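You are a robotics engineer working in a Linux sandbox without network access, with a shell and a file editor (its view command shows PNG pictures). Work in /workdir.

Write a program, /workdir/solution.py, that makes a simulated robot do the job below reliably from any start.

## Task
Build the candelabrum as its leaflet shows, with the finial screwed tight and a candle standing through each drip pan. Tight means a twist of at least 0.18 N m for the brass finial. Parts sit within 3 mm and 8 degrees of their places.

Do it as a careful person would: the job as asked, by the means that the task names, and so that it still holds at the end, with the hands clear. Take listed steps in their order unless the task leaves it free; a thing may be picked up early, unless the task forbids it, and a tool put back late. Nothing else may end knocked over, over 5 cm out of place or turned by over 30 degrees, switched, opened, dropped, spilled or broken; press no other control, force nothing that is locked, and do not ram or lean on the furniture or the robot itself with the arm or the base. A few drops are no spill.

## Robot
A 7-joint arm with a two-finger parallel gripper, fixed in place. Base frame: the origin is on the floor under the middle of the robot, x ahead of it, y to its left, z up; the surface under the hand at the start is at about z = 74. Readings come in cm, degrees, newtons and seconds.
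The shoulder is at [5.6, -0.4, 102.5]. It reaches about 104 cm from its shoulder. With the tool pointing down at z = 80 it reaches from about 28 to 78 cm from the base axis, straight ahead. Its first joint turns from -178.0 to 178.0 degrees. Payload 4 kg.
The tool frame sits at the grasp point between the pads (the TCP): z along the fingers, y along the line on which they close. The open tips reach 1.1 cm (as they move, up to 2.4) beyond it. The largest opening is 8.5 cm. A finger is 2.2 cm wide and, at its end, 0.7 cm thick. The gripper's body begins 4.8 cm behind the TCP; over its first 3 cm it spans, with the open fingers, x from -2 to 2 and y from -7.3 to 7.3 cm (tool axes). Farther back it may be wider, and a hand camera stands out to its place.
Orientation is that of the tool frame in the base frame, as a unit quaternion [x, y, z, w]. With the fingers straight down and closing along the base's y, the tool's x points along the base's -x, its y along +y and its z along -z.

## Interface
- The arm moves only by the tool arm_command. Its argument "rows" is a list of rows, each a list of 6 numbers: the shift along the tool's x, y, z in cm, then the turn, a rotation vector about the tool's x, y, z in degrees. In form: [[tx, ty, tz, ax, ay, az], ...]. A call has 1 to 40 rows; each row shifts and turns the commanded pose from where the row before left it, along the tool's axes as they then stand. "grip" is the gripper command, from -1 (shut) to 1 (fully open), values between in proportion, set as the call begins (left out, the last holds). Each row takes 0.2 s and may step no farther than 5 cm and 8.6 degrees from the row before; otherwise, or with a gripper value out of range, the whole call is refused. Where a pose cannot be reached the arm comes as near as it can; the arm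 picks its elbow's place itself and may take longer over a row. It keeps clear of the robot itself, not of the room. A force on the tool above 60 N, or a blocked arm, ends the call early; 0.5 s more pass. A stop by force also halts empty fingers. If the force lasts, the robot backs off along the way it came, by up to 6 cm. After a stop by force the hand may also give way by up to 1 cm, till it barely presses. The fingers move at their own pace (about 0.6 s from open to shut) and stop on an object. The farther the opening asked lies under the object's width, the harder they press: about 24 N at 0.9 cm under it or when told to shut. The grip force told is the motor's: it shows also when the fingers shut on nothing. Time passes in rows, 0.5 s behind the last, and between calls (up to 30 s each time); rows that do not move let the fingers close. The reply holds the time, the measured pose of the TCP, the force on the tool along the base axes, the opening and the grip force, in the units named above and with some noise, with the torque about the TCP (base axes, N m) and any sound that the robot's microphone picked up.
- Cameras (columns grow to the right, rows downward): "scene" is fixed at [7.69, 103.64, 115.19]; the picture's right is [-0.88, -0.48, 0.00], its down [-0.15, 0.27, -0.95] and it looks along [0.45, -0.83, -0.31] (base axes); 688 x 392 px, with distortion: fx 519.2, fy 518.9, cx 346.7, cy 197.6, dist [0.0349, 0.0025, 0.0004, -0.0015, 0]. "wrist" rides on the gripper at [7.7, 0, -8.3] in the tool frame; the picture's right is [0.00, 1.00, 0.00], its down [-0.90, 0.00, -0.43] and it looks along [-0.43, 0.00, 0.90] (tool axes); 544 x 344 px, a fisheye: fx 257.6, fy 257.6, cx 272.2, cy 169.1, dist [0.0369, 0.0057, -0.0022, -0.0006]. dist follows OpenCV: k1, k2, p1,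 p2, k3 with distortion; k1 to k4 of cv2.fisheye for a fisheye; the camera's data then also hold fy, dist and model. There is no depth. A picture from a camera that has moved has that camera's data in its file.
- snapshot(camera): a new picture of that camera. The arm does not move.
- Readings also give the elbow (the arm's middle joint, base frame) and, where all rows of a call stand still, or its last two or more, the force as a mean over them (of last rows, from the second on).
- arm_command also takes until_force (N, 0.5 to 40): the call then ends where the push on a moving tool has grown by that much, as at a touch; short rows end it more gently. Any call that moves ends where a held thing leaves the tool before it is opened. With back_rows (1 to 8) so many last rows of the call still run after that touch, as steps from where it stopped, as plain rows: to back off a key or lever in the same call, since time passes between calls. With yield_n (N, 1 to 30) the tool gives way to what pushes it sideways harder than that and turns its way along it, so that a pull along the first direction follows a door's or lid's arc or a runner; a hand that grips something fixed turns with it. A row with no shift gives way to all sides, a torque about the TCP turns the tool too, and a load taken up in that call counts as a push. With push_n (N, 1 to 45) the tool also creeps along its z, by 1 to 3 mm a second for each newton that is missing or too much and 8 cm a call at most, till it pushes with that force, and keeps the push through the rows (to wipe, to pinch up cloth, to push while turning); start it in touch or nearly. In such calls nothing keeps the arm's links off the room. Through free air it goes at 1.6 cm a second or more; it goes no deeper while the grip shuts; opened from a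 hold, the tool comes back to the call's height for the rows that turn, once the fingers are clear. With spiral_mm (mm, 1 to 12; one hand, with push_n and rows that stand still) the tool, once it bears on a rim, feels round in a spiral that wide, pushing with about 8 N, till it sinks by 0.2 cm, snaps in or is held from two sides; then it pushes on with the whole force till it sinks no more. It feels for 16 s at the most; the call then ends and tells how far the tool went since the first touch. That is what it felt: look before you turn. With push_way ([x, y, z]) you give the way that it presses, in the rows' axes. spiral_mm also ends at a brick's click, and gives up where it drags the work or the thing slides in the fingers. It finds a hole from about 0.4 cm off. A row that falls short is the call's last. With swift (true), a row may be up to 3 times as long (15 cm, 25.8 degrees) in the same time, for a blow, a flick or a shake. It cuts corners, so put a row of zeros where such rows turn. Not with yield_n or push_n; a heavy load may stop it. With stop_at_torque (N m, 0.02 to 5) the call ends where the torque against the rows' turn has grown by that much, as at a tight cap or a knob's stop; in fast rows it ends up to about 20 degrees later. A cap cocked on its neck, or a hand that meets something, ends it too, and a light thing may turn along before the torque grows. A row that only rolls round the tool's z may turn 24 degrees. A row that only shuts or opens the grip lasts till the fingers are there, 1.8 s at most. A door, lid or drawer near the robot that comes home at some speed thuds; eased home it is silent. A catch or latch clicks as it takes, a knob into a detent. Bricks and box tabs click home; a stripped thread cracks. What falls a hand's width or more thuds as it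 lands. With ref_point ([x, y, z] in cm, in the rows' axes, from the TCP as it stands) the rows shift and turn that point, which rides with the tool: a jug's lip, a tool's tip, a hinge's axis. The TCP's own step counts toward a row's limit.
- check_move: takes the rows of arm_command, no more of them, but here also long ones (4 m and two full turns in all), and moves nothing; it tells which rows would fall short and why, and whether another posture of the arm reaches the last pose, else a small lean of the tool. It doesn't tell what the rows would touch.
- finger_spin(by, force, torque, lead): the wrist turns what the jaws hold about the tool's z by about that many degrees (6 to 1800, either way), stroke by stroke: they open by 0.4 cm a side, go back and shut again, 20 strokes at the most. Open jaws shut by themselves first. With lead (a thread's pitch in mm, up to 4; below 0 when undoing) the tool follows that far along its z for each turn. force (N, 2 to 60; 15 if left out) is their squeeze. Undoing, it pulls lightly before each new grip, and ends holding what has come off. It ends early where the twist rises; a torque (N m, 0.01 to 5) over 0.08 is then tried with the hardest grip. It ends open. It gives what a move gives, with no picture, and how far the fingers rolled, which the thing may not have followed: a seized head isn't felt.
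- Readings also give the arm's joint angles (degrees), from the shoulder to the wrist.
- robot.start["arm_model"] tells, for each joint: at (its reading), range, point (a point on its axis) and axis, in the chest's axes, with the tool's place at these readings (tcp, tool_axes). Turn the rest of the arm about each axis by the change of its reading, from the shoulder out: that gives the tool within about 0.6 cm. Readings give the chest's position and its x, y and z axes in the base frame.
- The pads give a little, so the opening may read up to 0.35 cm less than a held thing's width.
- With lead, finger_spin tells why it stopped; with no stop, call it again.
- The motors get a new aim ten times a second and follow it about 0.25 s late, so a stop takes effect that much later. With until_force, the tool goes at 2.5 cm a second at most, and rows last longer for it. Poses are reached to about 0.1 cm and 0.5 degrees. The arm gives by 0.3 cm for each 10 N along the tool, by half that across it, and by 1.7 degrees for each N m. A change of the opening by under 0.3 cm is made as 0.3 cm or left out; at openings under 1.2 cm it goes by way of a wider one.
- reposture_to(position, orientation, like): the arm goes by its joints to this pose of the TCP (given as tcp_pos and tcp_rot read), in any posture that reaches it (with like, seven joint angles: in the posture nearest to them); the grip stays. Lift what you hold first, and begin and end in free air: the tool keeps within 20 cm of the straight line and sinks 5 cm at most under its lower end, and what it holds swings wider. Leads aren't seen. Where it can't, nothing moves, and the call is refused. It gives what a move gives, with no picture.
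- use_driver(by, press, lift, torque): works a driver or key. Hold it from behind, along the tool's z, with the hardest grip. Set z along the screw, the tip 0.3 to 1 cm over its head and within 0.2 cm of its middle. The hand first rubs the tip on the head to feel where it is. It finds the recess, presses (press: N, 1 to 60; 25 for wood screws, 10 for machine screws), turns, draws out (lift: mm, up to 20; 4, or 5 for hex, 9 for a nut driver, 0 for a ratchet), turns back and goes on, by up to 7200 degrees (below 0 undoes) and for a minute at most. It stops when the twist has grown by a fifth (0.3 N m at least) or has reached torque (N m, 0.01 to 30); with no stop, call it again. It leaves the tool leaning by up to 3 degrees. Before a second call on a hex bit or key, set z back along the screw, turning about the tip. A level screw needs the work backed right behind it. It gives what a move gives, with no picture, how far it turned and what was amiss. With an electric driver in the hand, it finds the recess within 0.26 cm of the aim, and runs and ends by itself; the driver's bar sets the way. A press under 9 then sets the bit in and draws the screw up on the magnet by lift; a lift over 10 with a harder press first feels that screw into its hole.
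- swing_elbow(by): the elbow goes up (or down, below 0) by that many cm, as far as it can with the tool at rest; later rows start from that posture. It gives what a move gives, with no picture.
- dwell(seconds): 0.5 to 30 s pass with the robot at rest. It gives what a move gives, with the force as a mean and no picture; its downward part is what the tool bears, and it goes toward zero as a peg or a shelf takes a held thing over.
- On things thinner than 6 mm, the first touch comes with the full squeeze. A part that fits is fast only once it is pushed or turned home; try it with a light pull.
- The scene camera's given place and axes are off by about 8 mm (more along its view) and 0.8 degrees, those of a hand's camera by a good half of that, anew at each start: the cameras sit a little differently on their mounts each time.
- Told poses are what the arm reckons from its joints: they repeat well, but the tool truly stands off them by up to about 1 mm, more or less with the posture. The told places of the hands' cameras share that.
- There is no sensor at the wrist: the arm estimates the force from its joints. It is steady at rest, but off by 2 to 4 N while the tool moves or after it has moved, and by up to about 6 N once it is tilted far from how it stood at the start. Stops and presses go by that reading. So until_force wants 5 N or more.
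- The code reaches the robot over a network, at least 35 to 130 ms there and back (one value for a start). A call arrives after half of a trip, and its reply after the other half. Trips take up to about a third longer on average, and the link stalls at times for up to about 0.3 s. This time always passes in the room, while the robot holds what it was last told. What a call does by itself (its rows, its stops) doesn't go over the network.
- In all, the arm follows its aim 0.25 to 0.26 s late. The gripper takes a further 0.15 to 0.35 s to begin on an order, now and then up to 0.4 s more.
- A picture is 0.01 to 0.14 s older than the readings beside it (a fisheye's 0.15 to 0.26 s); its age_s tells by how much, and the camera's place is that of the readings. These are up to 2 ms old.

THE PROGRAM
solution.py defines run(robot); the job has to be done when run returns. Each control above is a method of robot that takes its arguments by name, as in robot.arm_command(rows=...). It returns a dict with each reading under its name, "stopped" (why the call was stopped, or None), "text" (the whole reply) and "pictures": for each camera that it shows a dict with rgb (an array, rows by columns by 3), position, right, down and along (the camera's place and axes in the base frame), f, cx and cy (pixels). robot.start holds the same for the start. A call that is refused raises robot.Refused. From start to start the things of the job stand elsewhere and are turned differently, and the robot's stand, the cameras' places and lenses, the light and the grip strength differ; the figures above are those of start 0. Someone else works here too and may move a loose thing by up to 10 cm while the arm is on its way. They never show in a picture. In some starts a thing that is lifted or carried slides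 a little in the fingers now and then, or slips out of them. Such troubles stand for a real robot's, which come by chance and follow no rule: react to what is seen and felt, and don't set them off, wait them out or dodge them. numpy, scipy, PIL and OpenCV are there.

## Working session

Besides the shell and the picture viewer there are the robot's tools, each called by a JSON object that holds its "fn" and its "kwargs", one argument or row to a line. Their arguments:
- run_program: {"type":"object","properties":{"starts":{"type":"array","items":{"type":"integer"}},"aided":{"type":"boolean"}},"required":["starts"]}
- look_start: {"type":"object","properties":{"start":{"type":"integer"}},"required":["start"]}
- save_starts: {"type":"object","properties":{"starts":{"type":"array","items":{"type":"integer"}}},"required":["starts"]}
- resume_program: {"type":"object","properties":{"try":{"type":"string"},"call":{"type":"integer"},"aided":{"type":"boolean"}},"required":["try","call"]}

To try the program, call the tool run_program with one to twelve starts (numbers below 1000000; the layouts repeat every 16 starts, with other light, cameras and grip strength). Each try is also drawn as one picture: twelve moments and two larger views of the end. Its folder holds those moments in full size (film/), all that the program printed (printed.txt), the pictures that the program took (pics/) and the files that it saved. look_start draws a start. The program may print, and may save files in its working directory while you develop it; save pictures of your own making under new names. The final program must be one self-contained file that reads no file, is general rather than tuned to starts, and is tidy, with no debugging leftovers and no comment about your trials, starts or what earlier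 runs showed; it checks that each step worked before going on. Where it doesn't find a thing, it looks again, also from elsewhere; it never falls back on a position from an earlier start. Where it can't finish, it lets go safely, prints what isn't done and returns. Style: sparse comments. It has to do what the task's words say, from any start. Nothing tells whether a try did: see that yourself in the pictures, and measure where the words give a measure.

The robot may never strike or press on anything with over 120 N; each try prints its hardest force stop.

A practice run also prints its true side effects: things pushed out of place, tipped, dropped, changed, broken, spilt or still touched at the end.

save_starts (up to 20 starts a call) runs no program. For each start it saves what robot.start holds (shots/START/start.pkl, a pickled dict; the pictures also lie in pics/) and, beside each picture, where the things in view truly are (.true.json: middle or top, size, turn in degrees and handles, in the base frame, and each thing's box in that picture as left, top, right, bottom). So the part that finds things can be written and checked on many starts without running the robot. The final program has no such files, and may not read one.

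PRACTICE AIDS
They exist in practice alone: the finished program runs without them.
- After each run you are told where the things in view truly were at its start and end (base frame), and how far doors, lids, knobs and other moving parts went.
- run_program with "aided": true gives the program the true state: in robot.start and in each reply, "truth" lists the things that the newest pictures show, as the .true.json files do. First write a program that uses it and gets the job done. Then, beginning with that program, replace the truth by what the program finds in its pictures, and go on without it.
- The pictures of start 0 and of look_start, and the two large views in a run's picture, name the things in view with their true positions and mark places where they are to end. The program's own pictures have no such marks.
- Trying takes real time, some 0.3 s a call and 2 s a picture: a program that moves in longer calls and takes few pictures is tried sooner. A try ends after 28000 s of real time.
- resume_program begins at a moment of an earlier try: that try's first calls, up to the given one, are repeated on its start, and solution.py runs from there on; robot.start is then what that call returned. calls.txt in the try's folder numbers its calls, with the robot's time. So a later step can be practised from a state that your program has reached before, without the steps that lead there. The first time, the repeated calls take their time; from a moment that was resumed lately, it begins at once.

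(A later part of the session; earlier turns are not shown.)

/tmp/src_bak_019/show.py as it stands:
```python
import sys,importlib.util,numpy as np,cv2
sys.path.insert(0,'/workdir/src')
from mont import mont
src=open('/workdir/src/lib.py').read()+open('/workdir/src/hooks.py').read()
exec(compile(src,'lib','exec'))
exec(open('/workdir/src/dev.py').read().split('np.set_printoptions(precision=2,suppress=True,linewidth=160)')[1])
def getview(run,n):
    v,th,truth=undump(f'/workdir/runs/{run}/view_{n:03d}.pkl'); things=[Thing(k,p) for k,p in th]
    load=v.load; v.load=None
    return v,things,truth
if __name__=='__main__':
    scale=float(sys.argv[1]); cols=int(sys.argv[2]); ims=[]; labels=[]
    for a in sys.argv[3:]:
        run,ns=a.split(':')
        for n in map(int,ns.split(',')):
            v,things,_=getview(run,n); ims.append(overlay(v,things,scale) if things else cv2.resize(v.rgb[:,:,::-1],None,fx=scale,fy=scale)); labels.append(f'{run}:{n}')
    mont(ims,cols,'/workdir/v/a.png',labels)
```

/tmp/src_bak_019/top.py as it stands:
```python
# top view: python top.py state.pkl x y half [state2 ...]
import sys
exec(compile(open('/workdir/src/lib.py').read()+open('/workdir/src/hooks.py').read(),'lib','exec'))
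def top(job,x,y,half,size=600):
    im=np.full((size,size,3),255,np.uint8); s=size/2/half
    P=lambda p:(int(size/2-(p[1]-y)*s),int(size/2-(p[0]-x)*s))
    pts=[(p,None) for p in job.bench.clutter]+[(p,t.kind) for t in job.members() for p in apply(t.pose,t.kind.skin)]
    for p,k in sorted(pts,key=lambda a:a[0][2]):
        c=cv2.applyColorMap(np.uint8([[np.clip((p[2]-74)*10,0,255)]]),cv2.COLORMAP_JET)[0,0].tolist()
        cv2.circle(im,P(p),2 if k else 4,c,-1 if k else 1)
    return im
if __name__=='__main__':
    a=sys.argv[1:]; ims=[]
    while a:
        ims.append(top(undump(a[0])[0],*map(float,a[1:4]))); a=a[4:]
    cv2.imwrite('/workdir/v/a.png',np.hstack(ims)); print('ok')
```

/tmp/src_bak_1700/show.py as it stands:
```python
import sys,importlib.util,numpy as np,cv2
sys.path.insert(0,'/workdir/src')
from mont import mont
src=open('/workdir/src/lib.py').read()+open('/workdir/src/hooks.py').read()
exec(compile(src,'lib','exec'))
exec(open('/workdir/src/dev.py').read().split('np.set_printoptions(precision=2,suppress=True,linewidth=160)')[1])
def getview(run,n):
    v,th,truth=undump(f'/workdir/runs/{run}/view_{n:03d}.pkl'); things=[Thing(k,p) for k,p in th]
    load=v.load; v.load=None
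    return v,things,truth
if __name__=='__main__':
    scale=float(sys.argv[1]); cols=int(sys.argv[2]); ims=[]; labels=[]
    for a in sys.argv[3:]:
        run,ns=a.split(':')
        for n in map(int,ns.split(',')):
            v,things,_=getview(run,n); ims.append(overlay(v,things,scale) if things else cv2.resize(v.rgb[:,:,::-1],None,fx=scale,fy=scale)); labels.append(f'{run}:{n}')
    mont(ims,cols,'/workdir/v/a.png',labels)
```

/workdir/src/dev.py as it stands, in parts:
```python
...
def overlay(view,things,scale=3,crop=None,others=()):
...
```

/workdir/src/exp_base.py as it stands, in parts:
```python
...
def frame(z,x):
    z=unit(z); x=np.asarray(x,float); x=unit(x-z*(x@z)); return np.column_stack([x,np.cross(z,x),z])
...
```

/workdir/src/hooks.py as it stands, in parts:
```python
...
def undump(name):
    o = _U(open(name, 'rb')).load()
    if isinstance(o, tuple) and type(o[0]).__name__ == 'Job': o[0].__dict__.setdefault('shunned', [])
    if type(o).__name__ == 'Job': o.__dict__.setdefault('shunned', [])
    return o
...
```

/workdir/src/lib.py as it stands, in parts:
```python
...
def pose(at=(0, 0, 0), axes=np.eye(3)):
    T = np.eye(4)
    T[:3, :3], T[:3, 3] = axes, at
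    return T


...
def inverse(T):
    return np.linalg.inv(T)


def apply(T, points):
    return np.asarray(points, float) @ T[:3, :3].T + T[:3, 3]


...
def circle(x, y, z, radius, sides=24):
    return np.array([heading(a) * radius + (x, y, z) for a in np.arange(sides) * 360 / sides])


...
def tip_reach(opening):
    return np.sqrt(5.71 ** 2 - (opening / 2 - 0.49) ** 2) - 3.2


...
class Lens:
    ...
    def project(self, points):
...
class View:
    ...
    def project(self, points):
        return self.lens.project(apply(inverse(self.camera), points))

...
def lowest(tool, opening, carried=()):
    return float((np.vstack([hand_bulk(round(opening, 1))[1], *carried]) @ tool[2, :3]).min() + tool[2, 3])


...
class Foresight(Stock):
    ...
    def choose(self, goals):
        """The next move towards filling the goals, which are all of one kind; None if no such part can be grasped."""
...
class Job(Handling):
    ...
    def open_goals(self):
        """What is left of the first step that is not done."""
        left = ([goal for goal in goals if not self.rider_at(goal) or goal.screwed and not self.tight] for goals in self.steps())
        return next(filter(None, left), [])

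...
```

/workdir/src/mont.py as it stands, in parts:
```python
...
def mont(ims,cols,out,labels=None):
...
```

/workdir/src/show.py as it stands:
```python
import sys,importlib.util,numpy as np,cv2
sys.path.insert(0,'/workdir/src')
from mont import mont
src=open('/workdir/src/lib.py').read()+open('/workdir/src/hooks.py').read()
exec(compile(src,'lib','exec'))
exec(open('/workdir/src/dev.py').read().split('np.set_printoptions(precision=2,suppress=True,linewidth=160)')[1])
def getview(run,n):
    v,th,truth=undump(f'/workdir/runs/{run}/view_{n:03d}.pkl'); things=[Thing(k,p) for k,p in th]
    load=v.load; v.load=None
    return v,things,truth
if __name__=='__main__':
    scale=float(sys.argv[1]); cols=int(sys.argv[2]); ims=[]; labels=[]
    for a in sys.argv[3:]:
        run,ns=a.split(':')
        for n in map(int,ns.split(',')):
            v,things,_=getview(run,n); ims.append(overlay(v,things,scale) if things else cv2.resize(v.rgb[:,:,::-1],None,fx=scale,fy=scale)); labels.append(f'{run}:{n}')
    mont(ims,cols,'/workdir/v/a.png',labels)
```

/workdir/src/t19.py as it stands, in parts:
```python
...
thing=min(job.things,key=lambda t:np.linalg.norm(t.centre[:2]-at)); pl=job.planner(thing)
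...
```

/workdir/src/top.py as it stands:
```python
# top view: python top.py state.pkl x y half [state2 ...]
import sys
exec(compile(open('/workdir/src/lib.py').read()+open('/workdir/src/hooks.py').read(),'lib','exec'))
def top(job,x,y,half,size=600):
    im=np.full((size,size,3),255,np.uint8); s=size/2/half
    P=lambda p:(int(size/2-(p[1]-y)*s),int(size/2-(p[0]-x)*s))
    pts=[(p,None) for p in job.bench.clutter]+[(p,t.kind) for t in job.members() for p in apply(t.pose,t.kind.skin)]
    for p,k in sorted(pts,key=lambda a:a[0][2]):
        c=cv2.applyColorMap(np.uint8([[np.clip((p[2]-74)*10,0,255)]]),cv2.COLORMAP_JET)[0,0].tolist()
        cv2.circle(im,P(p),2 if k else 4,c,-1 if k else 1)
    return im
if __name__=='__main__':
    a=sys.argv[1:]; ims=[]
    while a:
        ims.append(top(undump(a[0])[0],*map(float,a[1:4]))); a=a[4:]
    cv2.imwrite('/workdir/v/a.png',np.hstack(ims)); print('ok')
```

```bash
cd /workdir/src; f() { W=200 awk -F'[][|]' -v a=$2 -v b=$3 '$2>=a && $2<=b' ../runs/019_start$1/log.txt | grep -v "sight base\|CHECKP\|repost" | sed -E 's/  +/ /g; s/M \[[^]]*\]//' | cut -c1-190; }; f 25 110 127; f 25 169 184; cat > /tmp/h.py <<'E'
import sys
exec(compile(open('/workdir/src/lib.py').read()+open('/workdir/src/hooks.py').read(),'lib','exec'))
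for r,n in [(25,110),(25,138),(25,169),(25,268),(25,305),(25,329),(25,365),(25,403),(29,154),(29,182),(16,162),(26,152),(31,110)]:
    job,_=undump(f'/workdir/runs/019_start{r}/state_{n}.pkl'); p=job.choose(job.open_goals()); T=p.thing.pose@inverse(p.hold)
    g=apply(p.hold,p.handle.centre)
    print(r,n,'handle',p.handle.centre,'aside %.2f depth %.2f'%(g[0],tip_reach(p.handle.width)-g[2]),'axis in tool',p.hold[:3,:3]@p.handle.frame[:3,2],'h %.2f'%(apply(p.thing.pose,p.handle.centre)[2]-74),'low %.2f'%(lowest(T,p.handle.width)-74),flush=True)
E
python /tmp/h.py
```

```text
[110|22] look 23
[110|22] seen hub -0.15 (q 0.62 off [ 0.02 0.02 -0.15] tilt 0.2) (q 0.11 off [-0.01 0.01 0.64] tilt 0.2)
[110|22] SEATED hub
[110|28] PLAN SPARE arm at [65.03 40.62 75.34] tilt 85 cost 5.3 (pick lean -16 roll -0, o1.6, b5) -> park [46.09 3.3 74.61] tilt 85
[111|28] arm_co {'rows': 3} t224 [64.77 24.25 97.91] F [ 0.4 0.5 -1.5]  o 7.03 g 0.1 
[115|28] arm_co {'rows': 2, 'grip': -0.3647058823529411} t236 [64.23 41.86 98.52] F [0.5 1. 1. ]  o 2.71 g 0.0 mean force: [0.83, 0.66, 0.48] 
[117|28] look 24
[118|28] arm_co {'rows': 7} t240 [67.07 44.34 82.14] F [ 1.5 -0.8 1.3]  o 2.71 g 0.0 
[119|28] arm_co {'rows': 1} t241 [67.19 44.26 82.2 ] F [ 1.8 0.4 -0.4]  o 2.71 g 0.0 
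[121|28] look 25
[122|29] arm_co {'rows': 2} t244 [67.41 44.28 80.7 ] F [ 1.5 0.3 -0.3]  o 2.71 g 0.1 
[123|29] arm_co {'rows': 9, 'until_force': 9} t246 [68.27 43.9 77.23] F [-0.7 0.3 -0.9]  o 2.71 g 0.0 
[124|29] arm_co {'rows': 2, 'grip': -1.0} t248 [68.35 43.97 77.46] F [2.5 0.4 1.9]  o 0.89 g 19.6 mean force: [1.29, -0.2, 0.94] 
[125|29] arm_co {'rows': 2, 'grip': -1.0} t249 [68.35 43.96 77.46] F [2.2 0.2 2. ]  o 0.89 g 20.1 mean force: [2.35, 0.34, 1.97] 
[126|29] arm_co {'rows': 3} t250 [68.3 43.9 79.67] F [-0.5 -0.8 -1.5]  o 0.0 g 15.2 stopped in row 3: the held thing left the tool; the commanded pose is now the measured one stopped in row 
[126|29] TROUBLE the hand was stopped on its way: stopped in row 3: the held thing left the tool; the commanded pose is now the measured one []
[127|29] arm_co {'rows': 8} t252 [64.44 40.68 98.57] F [-0.1 0.6 -0.5]  o 0.0 g 14.7 
[169|46] look 33
[169|52] PLAN SPARE arm at [64.71 40.8 75.49] tilt 83 cost 5.4 (pick lean 17 roll -0, o1.6, b5) -> park [41.71 -8.42 74.61] tilt 85
[170|52] arm_co {'rows': 7} t348 [50.34 2.24 98.61] F [0.7 1.8 0.8]  o 2.28 g 0.1 
[174|52] arm_co {'rows': 2, 'grip': -0.3647058823529411} t362 [64.21 41.96 98.55] F [-0.1 1.4 -0.3]  o 2.67 g 0.1 mean force: [-0.09, 1.52, -0.02] 
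[176|52] look 34
[177|52] arm_co {'rows': 7} t366 [66.88 43.91 82.28] F [-0.1 0.9 0.4]  o 2.67 g 0.1 
[178|52] arm_co {'rows': 1} t367 [66.81 44.01 82.11] F [ 0.5 -1.3 0.2]  o 2.67 g 0.1 
[180|52] look 35
[181|53] arm_co {'rows': 2} t370 [67.35 43.89 80.63] F [-1. 0.5 1.1]  o 2.67 g 0.1 
[182|53] arm_co {'rows': 9, 'until_force': 9} t372 [68.17 43.7 77.3 ] F [0.7 0.2 0.9]  o 2.67 g 0.1 
[183|53] arm_co {'rows': 2, 'grip': -1.0} t374 [68.13 43.79 77.47] F [0.8 1. 2.9]  o 0.0 g 16.3 mean force: [0.91, 0.91, 1.74] 
[184|53] arm_co {'rows': 2, 'grip': -0.3647058823529411} t375 [68.14 43.8 77.33] F [ 0.8 0.4 -0.3]  o 2.67 g 0.0 mean force: [0.82, 0.7, 1.21] 
[184|53] TROUBLE the fingers missed the arm [array([64.72, 40.79, 75.51])]
25 110 handle [ 5.5  0.  -1.4] aside 0.80 depth 0.25 axis in tool [ 0.94  0.   -0.34] h 0.82 low 0.49
25 138 handle [ 5.5  0.  -1.4] aside 0.00 depth 0.35 axis in tool [0.98 0.   0.17] h 1.70 low 1.05
25 169 handle [ 5.5  0.  -1.4] aside -0.80 depth 0.25 axis in tool [-0.94  0.   -0.34] h 0.83 low 0.49
25 268 handle [ 5.5  0.  -1.4] aside -0.80 depth 0.25 axis in tool [-0.94  0.   -0.34] h 0.89 low 0.56
25 305 handle [ 5.5  0.  -1.4] aside 0.80 depth 0.25 axis in tool [ 0.94  0.   -0.34] h 0.78 low 0.45
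25 329 handle [ 5.5  0.  -1.4] aside -0.80 depth 0.25 axis in tool [-0.94  0.   -0.34] h 0.92 low 0.60
25 365 handle [ 5.5  0.  -1.4] aside 0.80 depth 0.25 axis in tool [ 0.94  0.   -0.34] h 0.91 low 0.59
25 403 handle [ 4.4  0.  -1. ] aside -0.80 depth 0.25 axis in tool [-0.77  0.   -0.64] h 0.80 low 0.40
29 154 handle [2.8  0.   0.35] aside 0.00 depth 0.35 axis in tool [ 1.  0. -0.] h 1.59 low 1.22
29 182 handle [2.8  0.   0.35] aside -0.80 depth 0.25 axis in tool [0.98 0.   0.17] h 1.67 low 1.35
16 162 handle [ 4.4  0.  -1. ] aside 0.40 depth 0.35 axis in tool [ 0.87  0.   -0.5 ] h 0.92 low 0.27
26 152 handle [ 5.5  0.  -1.4] aside 0.00 depth 0.35 axis in tool [-1.  0. -0.] h 1.69 low 1.25
31 110 handle [ 3.5   0.   -0.25] aside 0.40 depth 0.35 axis in tool [ 0.94  0.   -0.34] h 0.77 low 0.18
```

```bash
cd /workdir/src; f() { W=200 awk -F'[][|]' -v a=$2 -v b=$3 '$2>=a && $2<=b' ../runs/019_start$1/log.txt | grep -v "sight base\|CHECKP\|repost\|look" | sed -E 's/  +/ /g; s/M \[[^]]*\]//; s/mean force.*//; s/the force on the tool.*//' | cut -c1-170; }; f 28 559 625; python t19.py ../runs/019_start28/state_559.pkl 81 -60; python top.py ../runs/019_start28/state_559.pkl 70 -48 30
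```

```text
[559|93] seen drip pan -0.04 (q 0.83 off [-0.03 0.03 -0.04] tilt 1.9) (q 0.36 off [-0.01 -0. 0.61] tilt 2.1)
[559|93] SEATED drip pan
[559|93] PLAN None
[559|98] DRAG drip pan [ 81.19 -60.67 75.2 ] [ 78.54 -62.01 78.21] lean 60 [-2.83 -2.83 0. ]
[560|98] arm_co {'rows': 2} t1068 [ 71.6 -26.08 101.2 ] F [ 0.4 -0.2 -0.7]  o 6.75 g 0.0 
[564|98] arm_co {'rows': 2, 'grip': -1.0} t1074 [ 76.56 -60.34 101.35] F [-0.9 0.5 0.5]  o 0.0 g 25.5 
[565|98] arm_co {'rows': 9} t1077 [ 76.56 -60.28 80.6 ] F [ 0.6 -0.5 1.4]  o 0.0 g 25.8 
[566|98] arm_co {'rows': 8, 'until_force': 9} t1080 [ 78.54 -62.05 79.31] F [-0.6 -1. -0.4]  o 0.0 g 26.5 
[567|98] arm_co {'rows': 18, 'until_force': 6} t1084 [ 78.58 -62.09 77.6 ] F [-0.1 0.2 1.2]  o 0.0 g 25.4 
[568|98] arm_co {'rows': 10, 'push_n': 7, 'push_way': [-0.866351616630484, 0.0005357449853869434, 0.499434269287819]} t1087 [ 76.15 -64.86 76.17] F [2.9 4. 5.5]  o 0.0 g 
[568|98] TROUBLE the drip pan lay too tight to be grasped [array([ 78.37, -63.5 , 75.2 ])]
[569|98] arm_co {'rows': 2} t1088 [ 75.69 -65.06 76.39] F [-0.2 0. -1. ]  o 0.0 g 25.8 
[570|98] arm_co {'rows': 4} t1090 [ 74.19 -63.02 78.53] F [-2.8 -0.4 1.1]  o 0.0 g 25.9 
[571|98] arm_co {'rows': 10} t1093 [ 74.11 -63.1 101.53] F [-0.1 -0.1 -0.2]  o 0.0 g 25.7 
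[582|100] STOCK lacking []
[582|100] PLAN None
[582|105] DRAG drip pan [ 81.74 -60.06 75.2 ] [ 81.67 -57.15 78.21] lean 60 [-1.53 -3.7 0. ]
[587|106] arm_co {'rows': 2, 'grip': -1.0} t1131 [ 79.28 -56.27 101.35] F [-0.7 0.1 0.9]  o 0.0 g 25.4 
[588|106] arm_co {'rows': 9} t1134 [ 79.18 -56.28 80.76] F [-0.9 -0.5 1.3]  o 0.0 g 25.3 
[589|106] arm_co {'rows': 8, 'until_force': 9} t1136 [ 81.65 -57.13 79.17] F [-0.9 -1. 1.4]  o 0.0 g 25.7 
[590|106] arm_co {'rows': 16, 'until_force': 6} t1139 [ 81.65 -57.14 77.67] F [-1.6 -0.8 -0.2]  o 0.0 g 25.6 
[591|106] arm_co {'rows': 10, 'push_n': 7, 'push_way': [-0.8650008894538755, 0.006521995494766203, 0.5017279390454263]} t1142 [ 80.5 -60.75 76.9 ] F [-1.5 3.7 6.7]  o 0.0
[591|106] TROUBLE the drip pan lay too tight to be grasped [array([ 80.21, -63.76, 75.2 ])]
[592|106] arm_co {'rows': 2} t1144 [ 80.21 -60.81 77.22] F [-0.9 0.9 -0.5]  o 0.0 g 25.3 
[593|106] arm_co {'rows': 4} t1145 [ 78.04 -59.98 79.41] F [-0.1 -0.4 0.3]  o 0.0 g 25.6 
[594|106] arm_co {'rows': 9} t1148 [ 77.94 -59.9 101.28] F [-0.4 0.9 0.2]  o 0.0 g 25.6 
[605|107] STOCK lacking []
[605|107] PLAN drip pan at [ 80.11 -64.84 75.2 ] tilt 0 cost 4.3 (pick lean 60 roll -0, o1.6, b5) -> GOAL
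[608|107] arm_co {'rows': 2, 'grip': 0.6823529411764706} t1182 [ 75.57 -62.15 100.98] F [-0.3 0.4 0.3]  o 7.1 g 0.1 
[611|107] arm_co {'rows': 9} t1186 [ 75.49 -62.17 78.65] F [ 1.2 0.3 -1.1]  o 7.1 g 0.0 
[612|107] arm_co {'rows': 1} t1187 [ 75.49 -62.24 78.79] F [-0.7 -0.2 0.6]  o 7.1 g 0.1 
[615|107] arm_co {'rows': 2} t1189 [ 76.42 -62.86 77.99] F [-1. -1.3 -0.3]  o 7.1 g 0.1 
[616|107] arm_co {'rows': 9, 'until_force': 9} t1191 [ 79.07 -64.42 76.36] F [-0.6 1.1 0.2]  o 7.1 g 0.0 
[617|107] arm_co {'rows': 2, 'grip': -1.0} t1193 [ 79.08 -64.36 76.23] F [-0.9 0.6 0.1]  o 5.47 g 35.8 
[618|107] arm_co {'rows': 2, 'grip': -1.0} t1194 [ 79.08 -64.36 76.24] F [-1. 0.6 0. ]  o 5.47 g 35.6 
[619|107] arm_co {'rows': 3} t1195 [ 79.05 -64.34 78.78] F [-0.4 0.5 -0.8]  o 5.47 g 35.9 
[619|107] PICKED moved [-0.02 0.02 -0.03] open 5.47
[619|107] PUT drip pan [ 66.41 -38.31 90.97] lean 60
[620|107] arm_co {'rows': 10} t1199 [ 78.28 -63.58 101.38] F [ 0.3 -1.1 -0.4]  o 5.47 g 35.6 
[625|108] held q 0.70 d [ 0.14 0.02 -0. ] [-0.04 -0.76 0.02] tilt 2.3 true 3 [-0.14 -0.09 -0.09]
lift [0.  0.  2.5]
[0.  0.  1.7] 15 {'room': 15} None
ok
```

View /workdir/v/a.png

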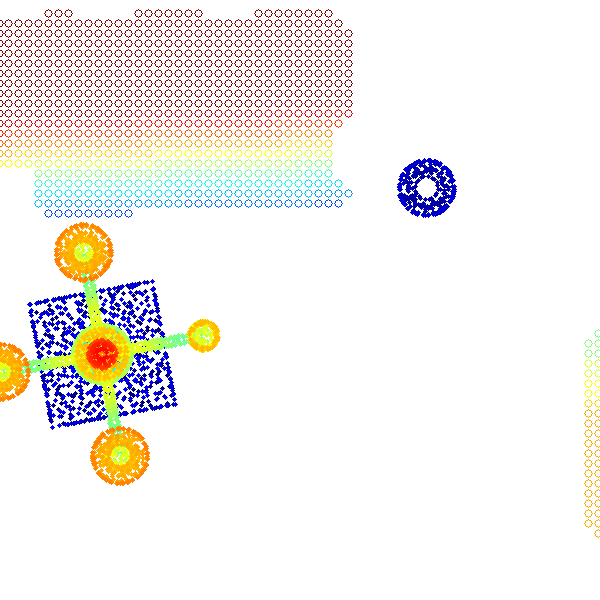

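```bash
cd /workdir/src; grep "look" ../runs/019_start28/log.txt | awk -F'[][|]' '$2>559 && $2<620' | tr '\n' ' '; cp ../v/a.png ../v/b.png; n=$(grep "look" ../runs/019_start28/log.txt | awk -F'[][|]' '$2>559 {print $NF}' | head -4 | sed 's/.*look //' | tr '\n' ',' | sed 's/,$//'); python show.py 1.1 2 019_start28:$n && echo shown
```

```text
[563|98]   look 99 [574|98]   look 100 [578|98]   look 101 [582|98]   look 102 [586|106]   look 103 [597|106]   look 104 [601|106]   look 105 [605|106]   look 106 [610|107]   look 107 [614|107]   look 108 shown
```

```bash
cd /workdir/src; cat > /tmp/ov.py <<'E'
import sys; sys.path.insert(0,'/workdir/src'); sys.argv=sys.argv[:1]
from show import *
job,_=undump('/workdir/runs/019_start28/state_559.pkl'); ims=[]
for n in (100,101,102,107):
    v,things,_=getview('019_start28',n); im=overlay(v,things,1.2)
    c=job.bench.cells[job.bench.heights>0]; edge=job.bench.cells[(job.bench.heights>0)&~ndimage.binary_erosion(job.bench.heights>0)]
    for p in v.project(edge): cv2.circle(im,tuple(map(int,p*1.2)),2,(255,0,0),-1)
    ims.append(im)
mont(ims,2,'/workdir/v/a.png',['']*4); print('ok')
E
python /tmp/ov.py
```

```text
ok
```

View /workdir/v/a.png

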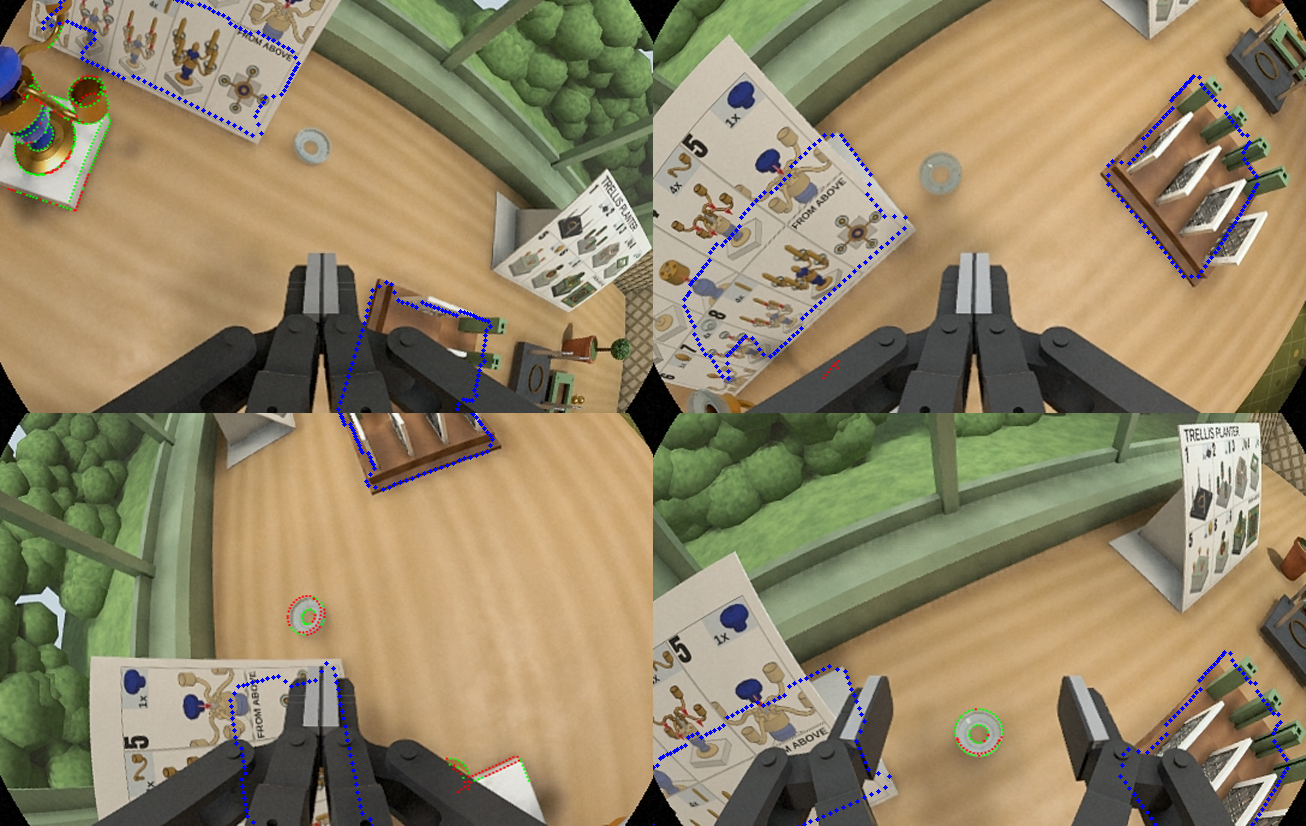

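```bash
cd /workdir; ls; wc -l src/*.py; cat build.sh; cat src/dv.sh
```

```text
__pycache__
build.sh
pics
runs
shots
solution.py
src
start0
v
    11 src/cam0.py
    17 src/dev.py
    14 src/e1.py
    26 src/e2.py
    30 src/e3.py
    27 src/e4.py
    49 src/exp_base.py
    30 src/held.py
    98 src/hooks.py
  2367 src/lib.py
    15 src/meas.py
    82 src/models_param.py
    10 src/mont.py
   214 src/p1_geometry.py
   157 src/p2_parts.py
   285 src/p35_find.py
   274 src/p3_vision.py
   172 src/p4_arm.py
   341 src/p5_plan.py
   129 src/p6_room.py
   145 src/p7_stock.py
   650 src/p8_job.py
    29 src/sf2.py
    49 src/shapefit.py
    17 src/show.py
    37 src/smoke.py
    36 src/t1.py
    17 src/t10.py
    15 src/t11.py
    27 src/t12.py
    11 src/t13.py
    21 src/t14.py
    21 src/t15.py
    30 src/t16.py
    11 src/t16s.py
    10 src/t17.py
    28 src/t18.py
    32 src/t19.py
    16 src/t2.py
    31 src/t3.py
    23 src/t4.py
    24 src/t5.py
    15 src/t6.py
    23 src/t7.py
    15 src/t8.py
    24 src/t9.py
    16 src/top.py
    20 src/x1.py
    20 src/x2.py
    15 src/x3.py
    85 src/x4.py
    55 src/x5.py
  5916 total
#!/bin/bash
# usage: build.sh out [extra files]
cd /workdir/src; out=$1; shift
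cat $(ls p[0-9]*_*.py | sort -t_ -k1.2,1.2 -k1.3,1.3 | python -c "
import sys,re
n=[l.strip() for l in sys.stdin]
print(' '.join(sorted(n,key=lambda f:re.match(r'p(\d+)',f).group(1).ljust(2,'0'))))") "$@" > $out
#!/bin/bash
# dv.sh MAX_TROUBLES [state file] [python settings]
cd /workdir/src; echo -e "\nMAX_TROUBLES=$1; RESUME='$2'; $3" > /tmp/cfg.py; ../build.sh lib.py; ../build.sh ../solution.py hooks.py /tmp/cfg.py x4.py; python -m py_compile ../solution.py && echo built; python -m pyflakes lib.py 2>/dev/null
```

```bash
cd /workdir/src; cat p5_plan.py
```

```text
# ---------------------------------------------------------------- keeping clear

HAND_BOXES = [((5.8, 0, -12.0), (10.0, 2.0, -7.3)), ((3.0, 0, -18.0), (8.7, 4.6, -12.0)), ((-5.7, 0, -12.3), (0, 1.9, -7.3))]
WRIST_RADIUS, WRIST_SPAN = 4.4, (-33.0, -7.8)
AMPLE = 3.0
AROUND_HAND = np.array([(-5.7, -7.5, -33.0), (10.0, 7.5, 2.5)]) + [[-AMPLE], [AMPLE]]
STILL = np.zeros((1, 3))


@functools.lru_cache(64)
def hand_bulk(opening):
    """The hand's boxes on its +y side, and the corners that can come nearest to a table."""
    boxes = np.array(finger_boxes(opening) + HAND_BOXES)
    corners = np.vstack([list(itertools.product(*box.T)) for box in boxes])
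    rings = [circle(0, 0, z, WRIST_RADIUS, 12) for z in WRIST_SPAN]
    return boxes.astype(np.float32), np.vstack([corners, corners * [1, -1, 1], *rings])


def boxed(points, low, high):
    for axis in (2, 1, 0):
        points = points[:, (points[axis] > low[axis]) & (points[axis] < high[axis])]
    return points


def hand_gap(tool, opening, points, moves=STILL):
    """The least distance from the points to the hand, shifted from the tool pose by each of the moves."""
    moves = np.float32(moves @ tool[:3, :3])
    local = np.float32(tool[:3, :3].T @ points.T - (tool[:3, 3] @ tool[:3, :3])[:, None])
    local = boxed(local, AROUND_HAND[0] + moves.min(0), AROUND_HAND[1] + moves.max(0))
    local = boxed((local[:, None] - moves.T[..., None]).reshape(3, -1), *AROUND_HAND)
    local[1] = np.abs(local[1])
    along = np.maximum(np.maximum(WRIST_SPAN[0] - local[2], local[2] - WRIST_SPAN[1]), 0)
    least = np.hypot(np.maximum(np.hypot(local[0], local[1]) - WRIST_RADIUS, 0), along).min(initial=AMPLE)
    for low, high in hand_bulk(round(opening, 1))[0][..., None]:
        outside = np.maximum(np.maximum(low - local, local - high), 0)
        least = min(least, np.sqrt(np.einsum('dn,dn->n', outside, outside).min(initial=AMPLE ** 2)))
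    return float(least)


def lowest(tool, opening, carried=()):
    return float((np.vstack([hand_bulk(round(opening, 1))[1], *carried]) @ tool[2, :3]).min() + tool[2, 3])


def skin_of(things):
    return np.vstack([np.zeros((0, 3))] + [apply(thing.pose, thing.kind.skin) for thing in things])


def strides(start, end, step):
    """The shifts that lead straight from one pose's place to another's, the start left out."""
    way = end[:3, 3] - start[:3, 3]
    count = int(np.linalg.norm(way) / step) + 1
    return np.arange(1, count + 1)[:, None] / count * way


class Space:
    """All that stands in the way, as points."""

    def __init__(self, bench, things):
        self.points = np.vstack([bench.clutter, skin_of(things)])
        self.tree = cKDTree(self.points)
        self.tall = self.points[self.points[:, 2] > TABLE + 8][::3]

    def hand(self, tool, opening, moves=STILL):
        return min(hand_gap(tool, opening, self.points, moves), lowest(tool, opening) + moves[:, 2].min() - TABLE)

    def part(self, points):
        return min(self.tree.query(points, distance_upper_bound=2.0)[0].min(), points[:, 2].min() - TABLE, 2.0)

    def links(self, joint_places):
        least = joint_places[[3, 5], 2].min() - TABLE
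        for a, b in (joint_places[[1, 3]], joint_places[[3, 5]]):
            t = np.clip((self.tall - a) @ (b - a) / ((b - a) @ (b - a)), 0, 1)
            least = np.linalg.norm(self.tall - a - t[:, None] * (b - a), axis=1).min(initial=least)
        return least - 6.5

    def along(self, path, opening, carried=None, step=2.0):
        """The least gap while the tool shifts from pose to pose, the first left out."""
        least = AMPLE
        for start, end in zip(path, path[1:]):
            moves = strides(start, end, step)
            if least > 0.15:
                least = min(least, self.hand(start, opening, moves))
            if least > 0.15 and carried is not None:
                least = min(least, self.part((apply(start, carried) + moves[:, None]).reshape(-1, 3)))
        return least


def crowding(distance, least=0.25):
    return np.inf if distance < least else 0.6 / distance - 0.6 / AMPLE


def cost_of(option):
    return option[0]


# ---------------------------------------------------------------- choosing grasps

TURNS = np.arange(0, 360, 15)
LEANS = np.arange(-180, 180, 10)
BITES = ((1.4, 0, 0), (0.9, 0, 0.5), (0.85, 0.3, 0.9), (0.85, -0.3, 0.9), (0.6, 0.45, 2), (0.6, -0.45, 2))
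THIN_BITES = ((0.9, 0, 0), (0.6, 0, 0.3), (0.35, 0, 0.8), (0.35, 0.4, 1.2), (0.35, -0.4, 1.2), (0.25, 0.8, 2.5), (0.25, -0.8, 2.5))
FLAT_BITES = ((0.35, 0, 0), (0.1, 0, 0.5), (0.1, 0.5, 1), (0.1, -0.5, 1), (0.05, 0.9, 2), (0.05, -0.9, 2))


class Handle:
    """A place to pinch a part by, across a frame's z axis. A spare one only serves to move the part about the table."""

    def __init__(self, frame, width, bites=BITES, turning=0.0, spare=False):
        self.frame, self.width, self.centre, self.spare = frame, width, frame[:3, 3], spare
        styles = np.array([[turn(x=180) @ turn(y=lean) @ shift(aside, 0, depth - tip_reach(width))
                            for depth, aside, _ in bites] for lean in LEANS])
        self.styles = np.array([turn(z=a) for a in TURNS]) @ styles[:, :, None]
        leaning = (np.minimum(np.abs(LEANS), 100) / 70) ** 2 + 0.7 * (LEANS < 0)
        self.costs = (np.ones(len(LEANS)) if spare else leaning)[:, None, None] + np.array(bites)[:, 2:] + turning + 0 * TURNS

    def watching(self, point):
        """Makes the grasps dearer in which the camera cannot see a point of the part."""
        spots = (inverse(self.frame @ self.styles) @ np.r_[point, 1])[..., :3]
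        rays = (spots - CAMERA[:3, 3]).reshape(-1, 3)
        sights = unit(rays) @ CAMERA[:3, :3]
        hidden = (finger_screen(round(self.width, 1)).depth(CAMERA[:3, 3], rays) < 1) | (np.abs(sights[:, :2]) > (0.75, 0.55)).any(1)
        hidden |= np.linalg.norm(np.cross(unit(rays), CAMERA[:3, 3]), axis=1) < self.width / 2
        self.costs = self.costs + 1.5 * hidden.reshape(self.costs.shape)
        return self

    def grasps(self, thing):
        """Tool poses in the part's frame by lean, bite and turn; on a lying handle one of the turns closes level."""
        up = thing.pose[2, :3] @ self.frame[:3, :3]
        lying = abs(up[2]) < 0.87 and np.isfinite(self.costs).all()
        return self.frame @ turn(z=lying * ((round(bearing(up)) + 7) % 15 - 7)) @ self.styles


def stretch(x, z, slope, width):
    return Handle(shift(x, 0, z) @ turn(y=90 - slope), width, THIN_BITES, spare=True)


HANDLES = {
    STEM: [Handle(shift(z=4.2), 4.95, BITES[:2])],
    HUB: [Handle(shift(z=1.9), 5.8)],
    ARM: [Handle(shift(CUP, 0, 2.5), 2.88, turning=6 * np.cos(np.radians(TURNS)) ** 2).watching((1.0, 0, 0.5)),
          stretch(3.5, -0.25, -42, 0.9), stretch(4.4, -1.0, -33, 1.0), stretch(2.8, 0.35, -38, 1.0), stretch(5.5, -1.4, -8, 1.1),
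          Handle(shift(z=-1.3), 0.85, FLAT_BITES, turning=np.where(TURNS % 90, np.inf, 1.0), spare=True)],
    CROWN: [Handle(shift(z=2.65), 5.1)],
    FINIAL: [Handle(shift(z=2.1), 2.75),
             Handle(shift(z=2.2) @ turn(x=90), 4.4, turning=np.where(TURNS % 180, np.inf, 3.0), spare=True)],
    PAN: [Handle(shift(z=1.7), 5.55)],
    CANDLE: [Handle(shift(z=8.8), 2.06), Handle(shift(z=5.3), 2.06, spare=True)]}


class Goal:
    """Where a part is to go, on a host or else on the table, and for how many cm it slides down to get there.
    From within the last bit of that way it needs no more guiding."""

    def __init__(self, kind, local, slide=0.0, last_bit=1.0, host=None):
        self.kind, self.local, self.slide, self.last_bit, self.host = kind, local, slide, last_bit, host
        self.screwed = kind is FINIAL and host is not None
        self.fold = kind.fold or len(TURNS)

    @property
    def place(self):
        return self.host.pose @ self.local if self.host else self.local

    def raised(self, T, height):
        return pose(height * (self.host.pose[:3, 2] if self.host else UP)) @ T


class Plan:
    """A grasp with its way in, for the sake of a goal."""

    def __init__(self, cost, thing, handle, hold, opening, back, lift, goal):
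        self.cost, self.thing, self.handle, self.hold = cost, thing, handle, hold
        self.opening, self.back, self.lift, self.goal = opening, back, lift, goal


def lift_path(tool, lift, back):
    """The poses by which a part is taken up and, if it was reached from the side, drawn out."""
    lifted = pose(lift) @ tool
    return [tool, lifted] + [lifted @ shift(z=-back)] * (back > 5)


def over_table(tools, width):
    return (tools[..., 2, :3] @ hand_bulk(round(width, 1))[1].T).min(-1) + tools[..., 2, 3] > TABLE + 0.12


class Planner:
    def __init__(self, kinematics, space, ceiling, notes, shunned):
        self.kinematics, self.space, self.ceiling, self.notes, self.shunned = kinematics, space, ceiling, notes, shunned

    def recall(self, method, *arguments):
        """Works out a result only once."""
        key = (method.__name__, *(a.round(1).tobytes() if isinstance(a, np.ndarray) else a for a in arguments))
        if key not in self.notes:
            self.notes[key] = method(*arguments)
        return self.notes[key]

    def above(self, tool, opening, carried=()):
        """The pose over the given one at which the hand and its load clear all loose things."""
        high = raised(tool, max(self.ceiling - lowest(tool, opening, carried), 0))
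        arm = self.kinematics
        wrist = high[:3, 3] - arm.hand * high[:3, 2] - arm.shoulder
        out = np.linalg.norm(wrist[:2])
        most = np.sqrt(max((0.975 * (arm.upper + arm.fore)) ** 2 - wrist[2] ** 2, 1))
        return pose(-unit(wrist * [1, 1, 0]) * max(out - most, 0)) @ high

    def clear(self, start, end, opening, carried):
        """Whether the arm can go straight by its joints from one posture to another."""
        places, _, tools = self.kinematics.forward(np.linspace(start, end, int(np.abs(end - start).max() / 4) + 2))
        floor = min(self.ceiling, lowest(tools[0], opening, carried)) - 2.5
        for joint_places, tool in zip(places[1:], tools[1:]):
            room = min([self.space.hand(tool, opening), *(self.space.part(apply(tool, part)) for part in carried)])
            if room < 1.5 or lowest(tool, opening, carried) < floor or self.space.links(joint_places) < 0:
                return False
        return np.linalg.norm((tools[:, :3, 3] - self.kinematics.shoulder)[:, :2], axis=1).min() > 20

    def ease(self, tools, possible, rise):
        """How awkward it is for the arm to come down to each of the possible poses."""
        costs = np.full(possible.shape, np.inf)
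        if possible.any():
            tools = tools[possible]
            costs[possible] = self.kinematics.through(tools, shift(z=rise) @ tools)[1].min(1)
            costs[possible] += 6 * tools[:, 2, 1] ** 2 + 0.5 * (1 + tools[:, 2, 2])
        return costs

    def postures(self, stations, near=0):
        """Joint angles at the first station that suit going on through the others, the best first."""
        joints, costs = (values[0] for values in self.kinematics.through(*stations))
        costs = costs + np.abs(joints - near).max(1) / 150
        last = self.kinematics.postures(stations[-1])[0][0]
        for k in np.argsort(costs):
            if np.isfinite(costs[k]) and self.space.links(self.kinematics.forward(last[[k]])[0][0]) > 0:
                yield joints[k]

    def reaches(self, *stations):
        return next(self.postures(stations), None) is not None

    def taking(self, thing, handle):
        """A handle's grasps, and what each costs apart from the things around."""
        grasps = handle.grasps(thing)
        tools = thing.pose @ grasps
        possible = over_table(tools, handle.width) & np.isfinite(handle.costs)
        costs = handle.costs + self.ease(tools[:, 1], possible.any(1), 5)[:, None]
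        for failed in self.shunned:
            apart = np.abs(tools - failed)
            costs = costs + 2.5 * ((apart[..., :3, :3].max((-1, -2)) < 0.4) & (apart[..., :3, 3].max(-1) < 2))
        return grasps, np.where(possible, costs, np.inf)

    def putting(self, goal, handle, grasps):
        tools = goal.place @ grasps
        possible = over_table(tools, handle.width) & ~(goal.screwed & (tools[..., 2, 2] > -0.99))
        if goal.screwed:
            possible &= np.linalg.norm(tools[..., :2, 3] - goal.place[:2, 3], axis=-1) < 0.1
        return np.where(possible, self.ease(tools[:, 1], possible.any(1), goal.slide + 2)[:, None], np.inf)

    def lift(self, thing):
        """The first shift of a part that is taken up: upwards, and away from whatever it touches."""
        own = skin_of([thing])
        distance, nearest = self.space.tree.query(own, distance_upper_bound=0.35)
        away = unit(own[distance < 1] - self.space.points[nearest[distance < 1]]).sum(0) / ((distance < 1).sum() + 1)
        socketed = thing.kind in (CANDLE, ARM) and thing.tilt < 25
        return 4.0 * UP if socketed else 2.5 * UP + 2.0 * away * [1, 1, 0]

    def pick_cost(self, thing, width, tool):
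        """How tight it is to take a part by this tool pose, with the opening and the way in that suit."""
        own = skin_of([thing])
        for opening, extra, least in ((width + 1.6, 0, 0.6), (width + 0.9, 1, 0.3)):
            room = hand_gap(tool, opening, self.space.points)
            if room > least and hand_gap(tool, opening, own, -np.outer((0, 1.5, 3), tool[:3, 2])) > 0.2:
                break
        else:
            return np.inf, None, None
        carried = apply(inverse(tool), own[::2])
        for back in (5.0, 11.0, 17.0):
            before = tool @ shift(z=-back)
            way_in = self.space.along([tool, before], opening)
            if way_in < 0.3:
                break
            high = self.above(before, opening)
            way_in = min(way_in, self.space.along([before, high], opening, step=3) - 0.5)
            if way_in < 0.3:
                continue
            out = lift_path(tool, self.recall(self.lift, thing), back)
            way_out = self.space.along([*out, self.above(out[-1], width, [carried])], width, carried, 4.1)
            if way_out > 0.3 and self.reaches(high, before, tool):
                cost = extra + (back - 5) / 6 + crowding(min(room, way_in + 0.5)) + 0.5 * crowding(way_out)
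                return cost + 0.3 * crowding(lowest(tool, width) - TABLE, 0.1), opening, back
        return np.inf, None, None

    def place_cost(self, goal, width, tool, grace=0.0):
        room = min(self.space.hand(tool, width), self.space.hand(tool, width + 1.2)) + grace
        if room < 0.12:
            return np.inf
        entry, away = raised(tool, goal.slide + 1), tool @ shift(z=-5)
        high = self.above(entry, width, [apply(inverse(tool) @ goal.place, goal.kind.hull)])
        room = min(room + 0.2, self.space.along([tool, entry, high], width) + grace)
        if room < 0.3 or not self.reaches(high, entry, tool):
            return np.inf
        return crowding(min(room, self.space.along([tool, away, self.above(away, width + 1.2)], width + 1.2) + grace))

    def placing(self, goal, width, hold, joints):
        """The best pose at a goal for a part that is held, with its cost."""
        places = np.array([goal.place @ turn(z=a) for a in TURNS[::len(TURNS) // goal.fold]])
        tools = raised(places @ inverse(hold), 0 if goal.host else 0.3)
        postures, awkward = self.kinematics.postures(tools)
        costs = self.ease(tools, ~(goal.screwed & (tools[:, 2, 2] > -0.99)), goal.slide + 2)
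        costs += np.min(np.abs(postures - joints).max(-1) / 150 + np.isinf(awkward) * 9, axis=1)
        best = (np.inf, None)
        for k in np.argsort(costs):
            if costs[k] < best[0]:
                best = min(best, (costs[k] + self.place_cost(goal, width, tools[k], 0.1), places[k]), key=cost_of)
        return best

    def options(self, thing, handle, goal):
        """The grasps of a handle, each with its least possible cost and the ways of putting the part down by it."""
        grasps, taking = self.recall(self.taking, thing, handle)
        putting = self.recall(self.putting, goal, handle, grasps) if goal else np.zeros(taking.shape)
        fold = goal.fold if goal and not handle.spare else 1
        turns = (np.arange(len(TURNS))[:, None] + np.arange(fold) * len(TURNS) // fold) % len(TURNS)
        least = taking + putting[..., turns].min(-1)
        for lean, bite, a in zip(*np.nonzero(np.isfinite(least))):
            yield least[lean, bite, a], taking[lean, bite, a], handle, grasps[lean, bite], a, putting[lean, bite], turns[a]

    def best(self, thing, goal=None):
        """The cheapest way to take a part up and, given a goal, to bring it there; or None."""
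        handles = [handle for handle in HANDLES[thing.kind] if not (handle.spare and goal and goal.host)]
        best, bound = None, np.inf
        for least, cost, handle, grasps, a, putting, turns in sorted(
                (option for handle in handles for option in self.options(thing, handle, goal)), key=cost_of)[:1500]:
            if least + 0.8 > bound:
                break
            tight, opening, back = self.recall(self.pick_cost, thing, handle.width, thing.pose @ grasps[a])
            for b in turns[np.argsort(putting[turns])]:
                total = cost + tight + putting[b]
                if total + 0.4 >= bound:
                    break
                total += self.recall(self.place_cost, goal, handle.width, goal.place @ grasps[b]) if goal else 0
                if total < bound:
                    bound = total
                    best = Plan(total, thing, handle, inverse(grasps[a]), opening, back, self.recall(self.lift, thing), goal)
        return best
```

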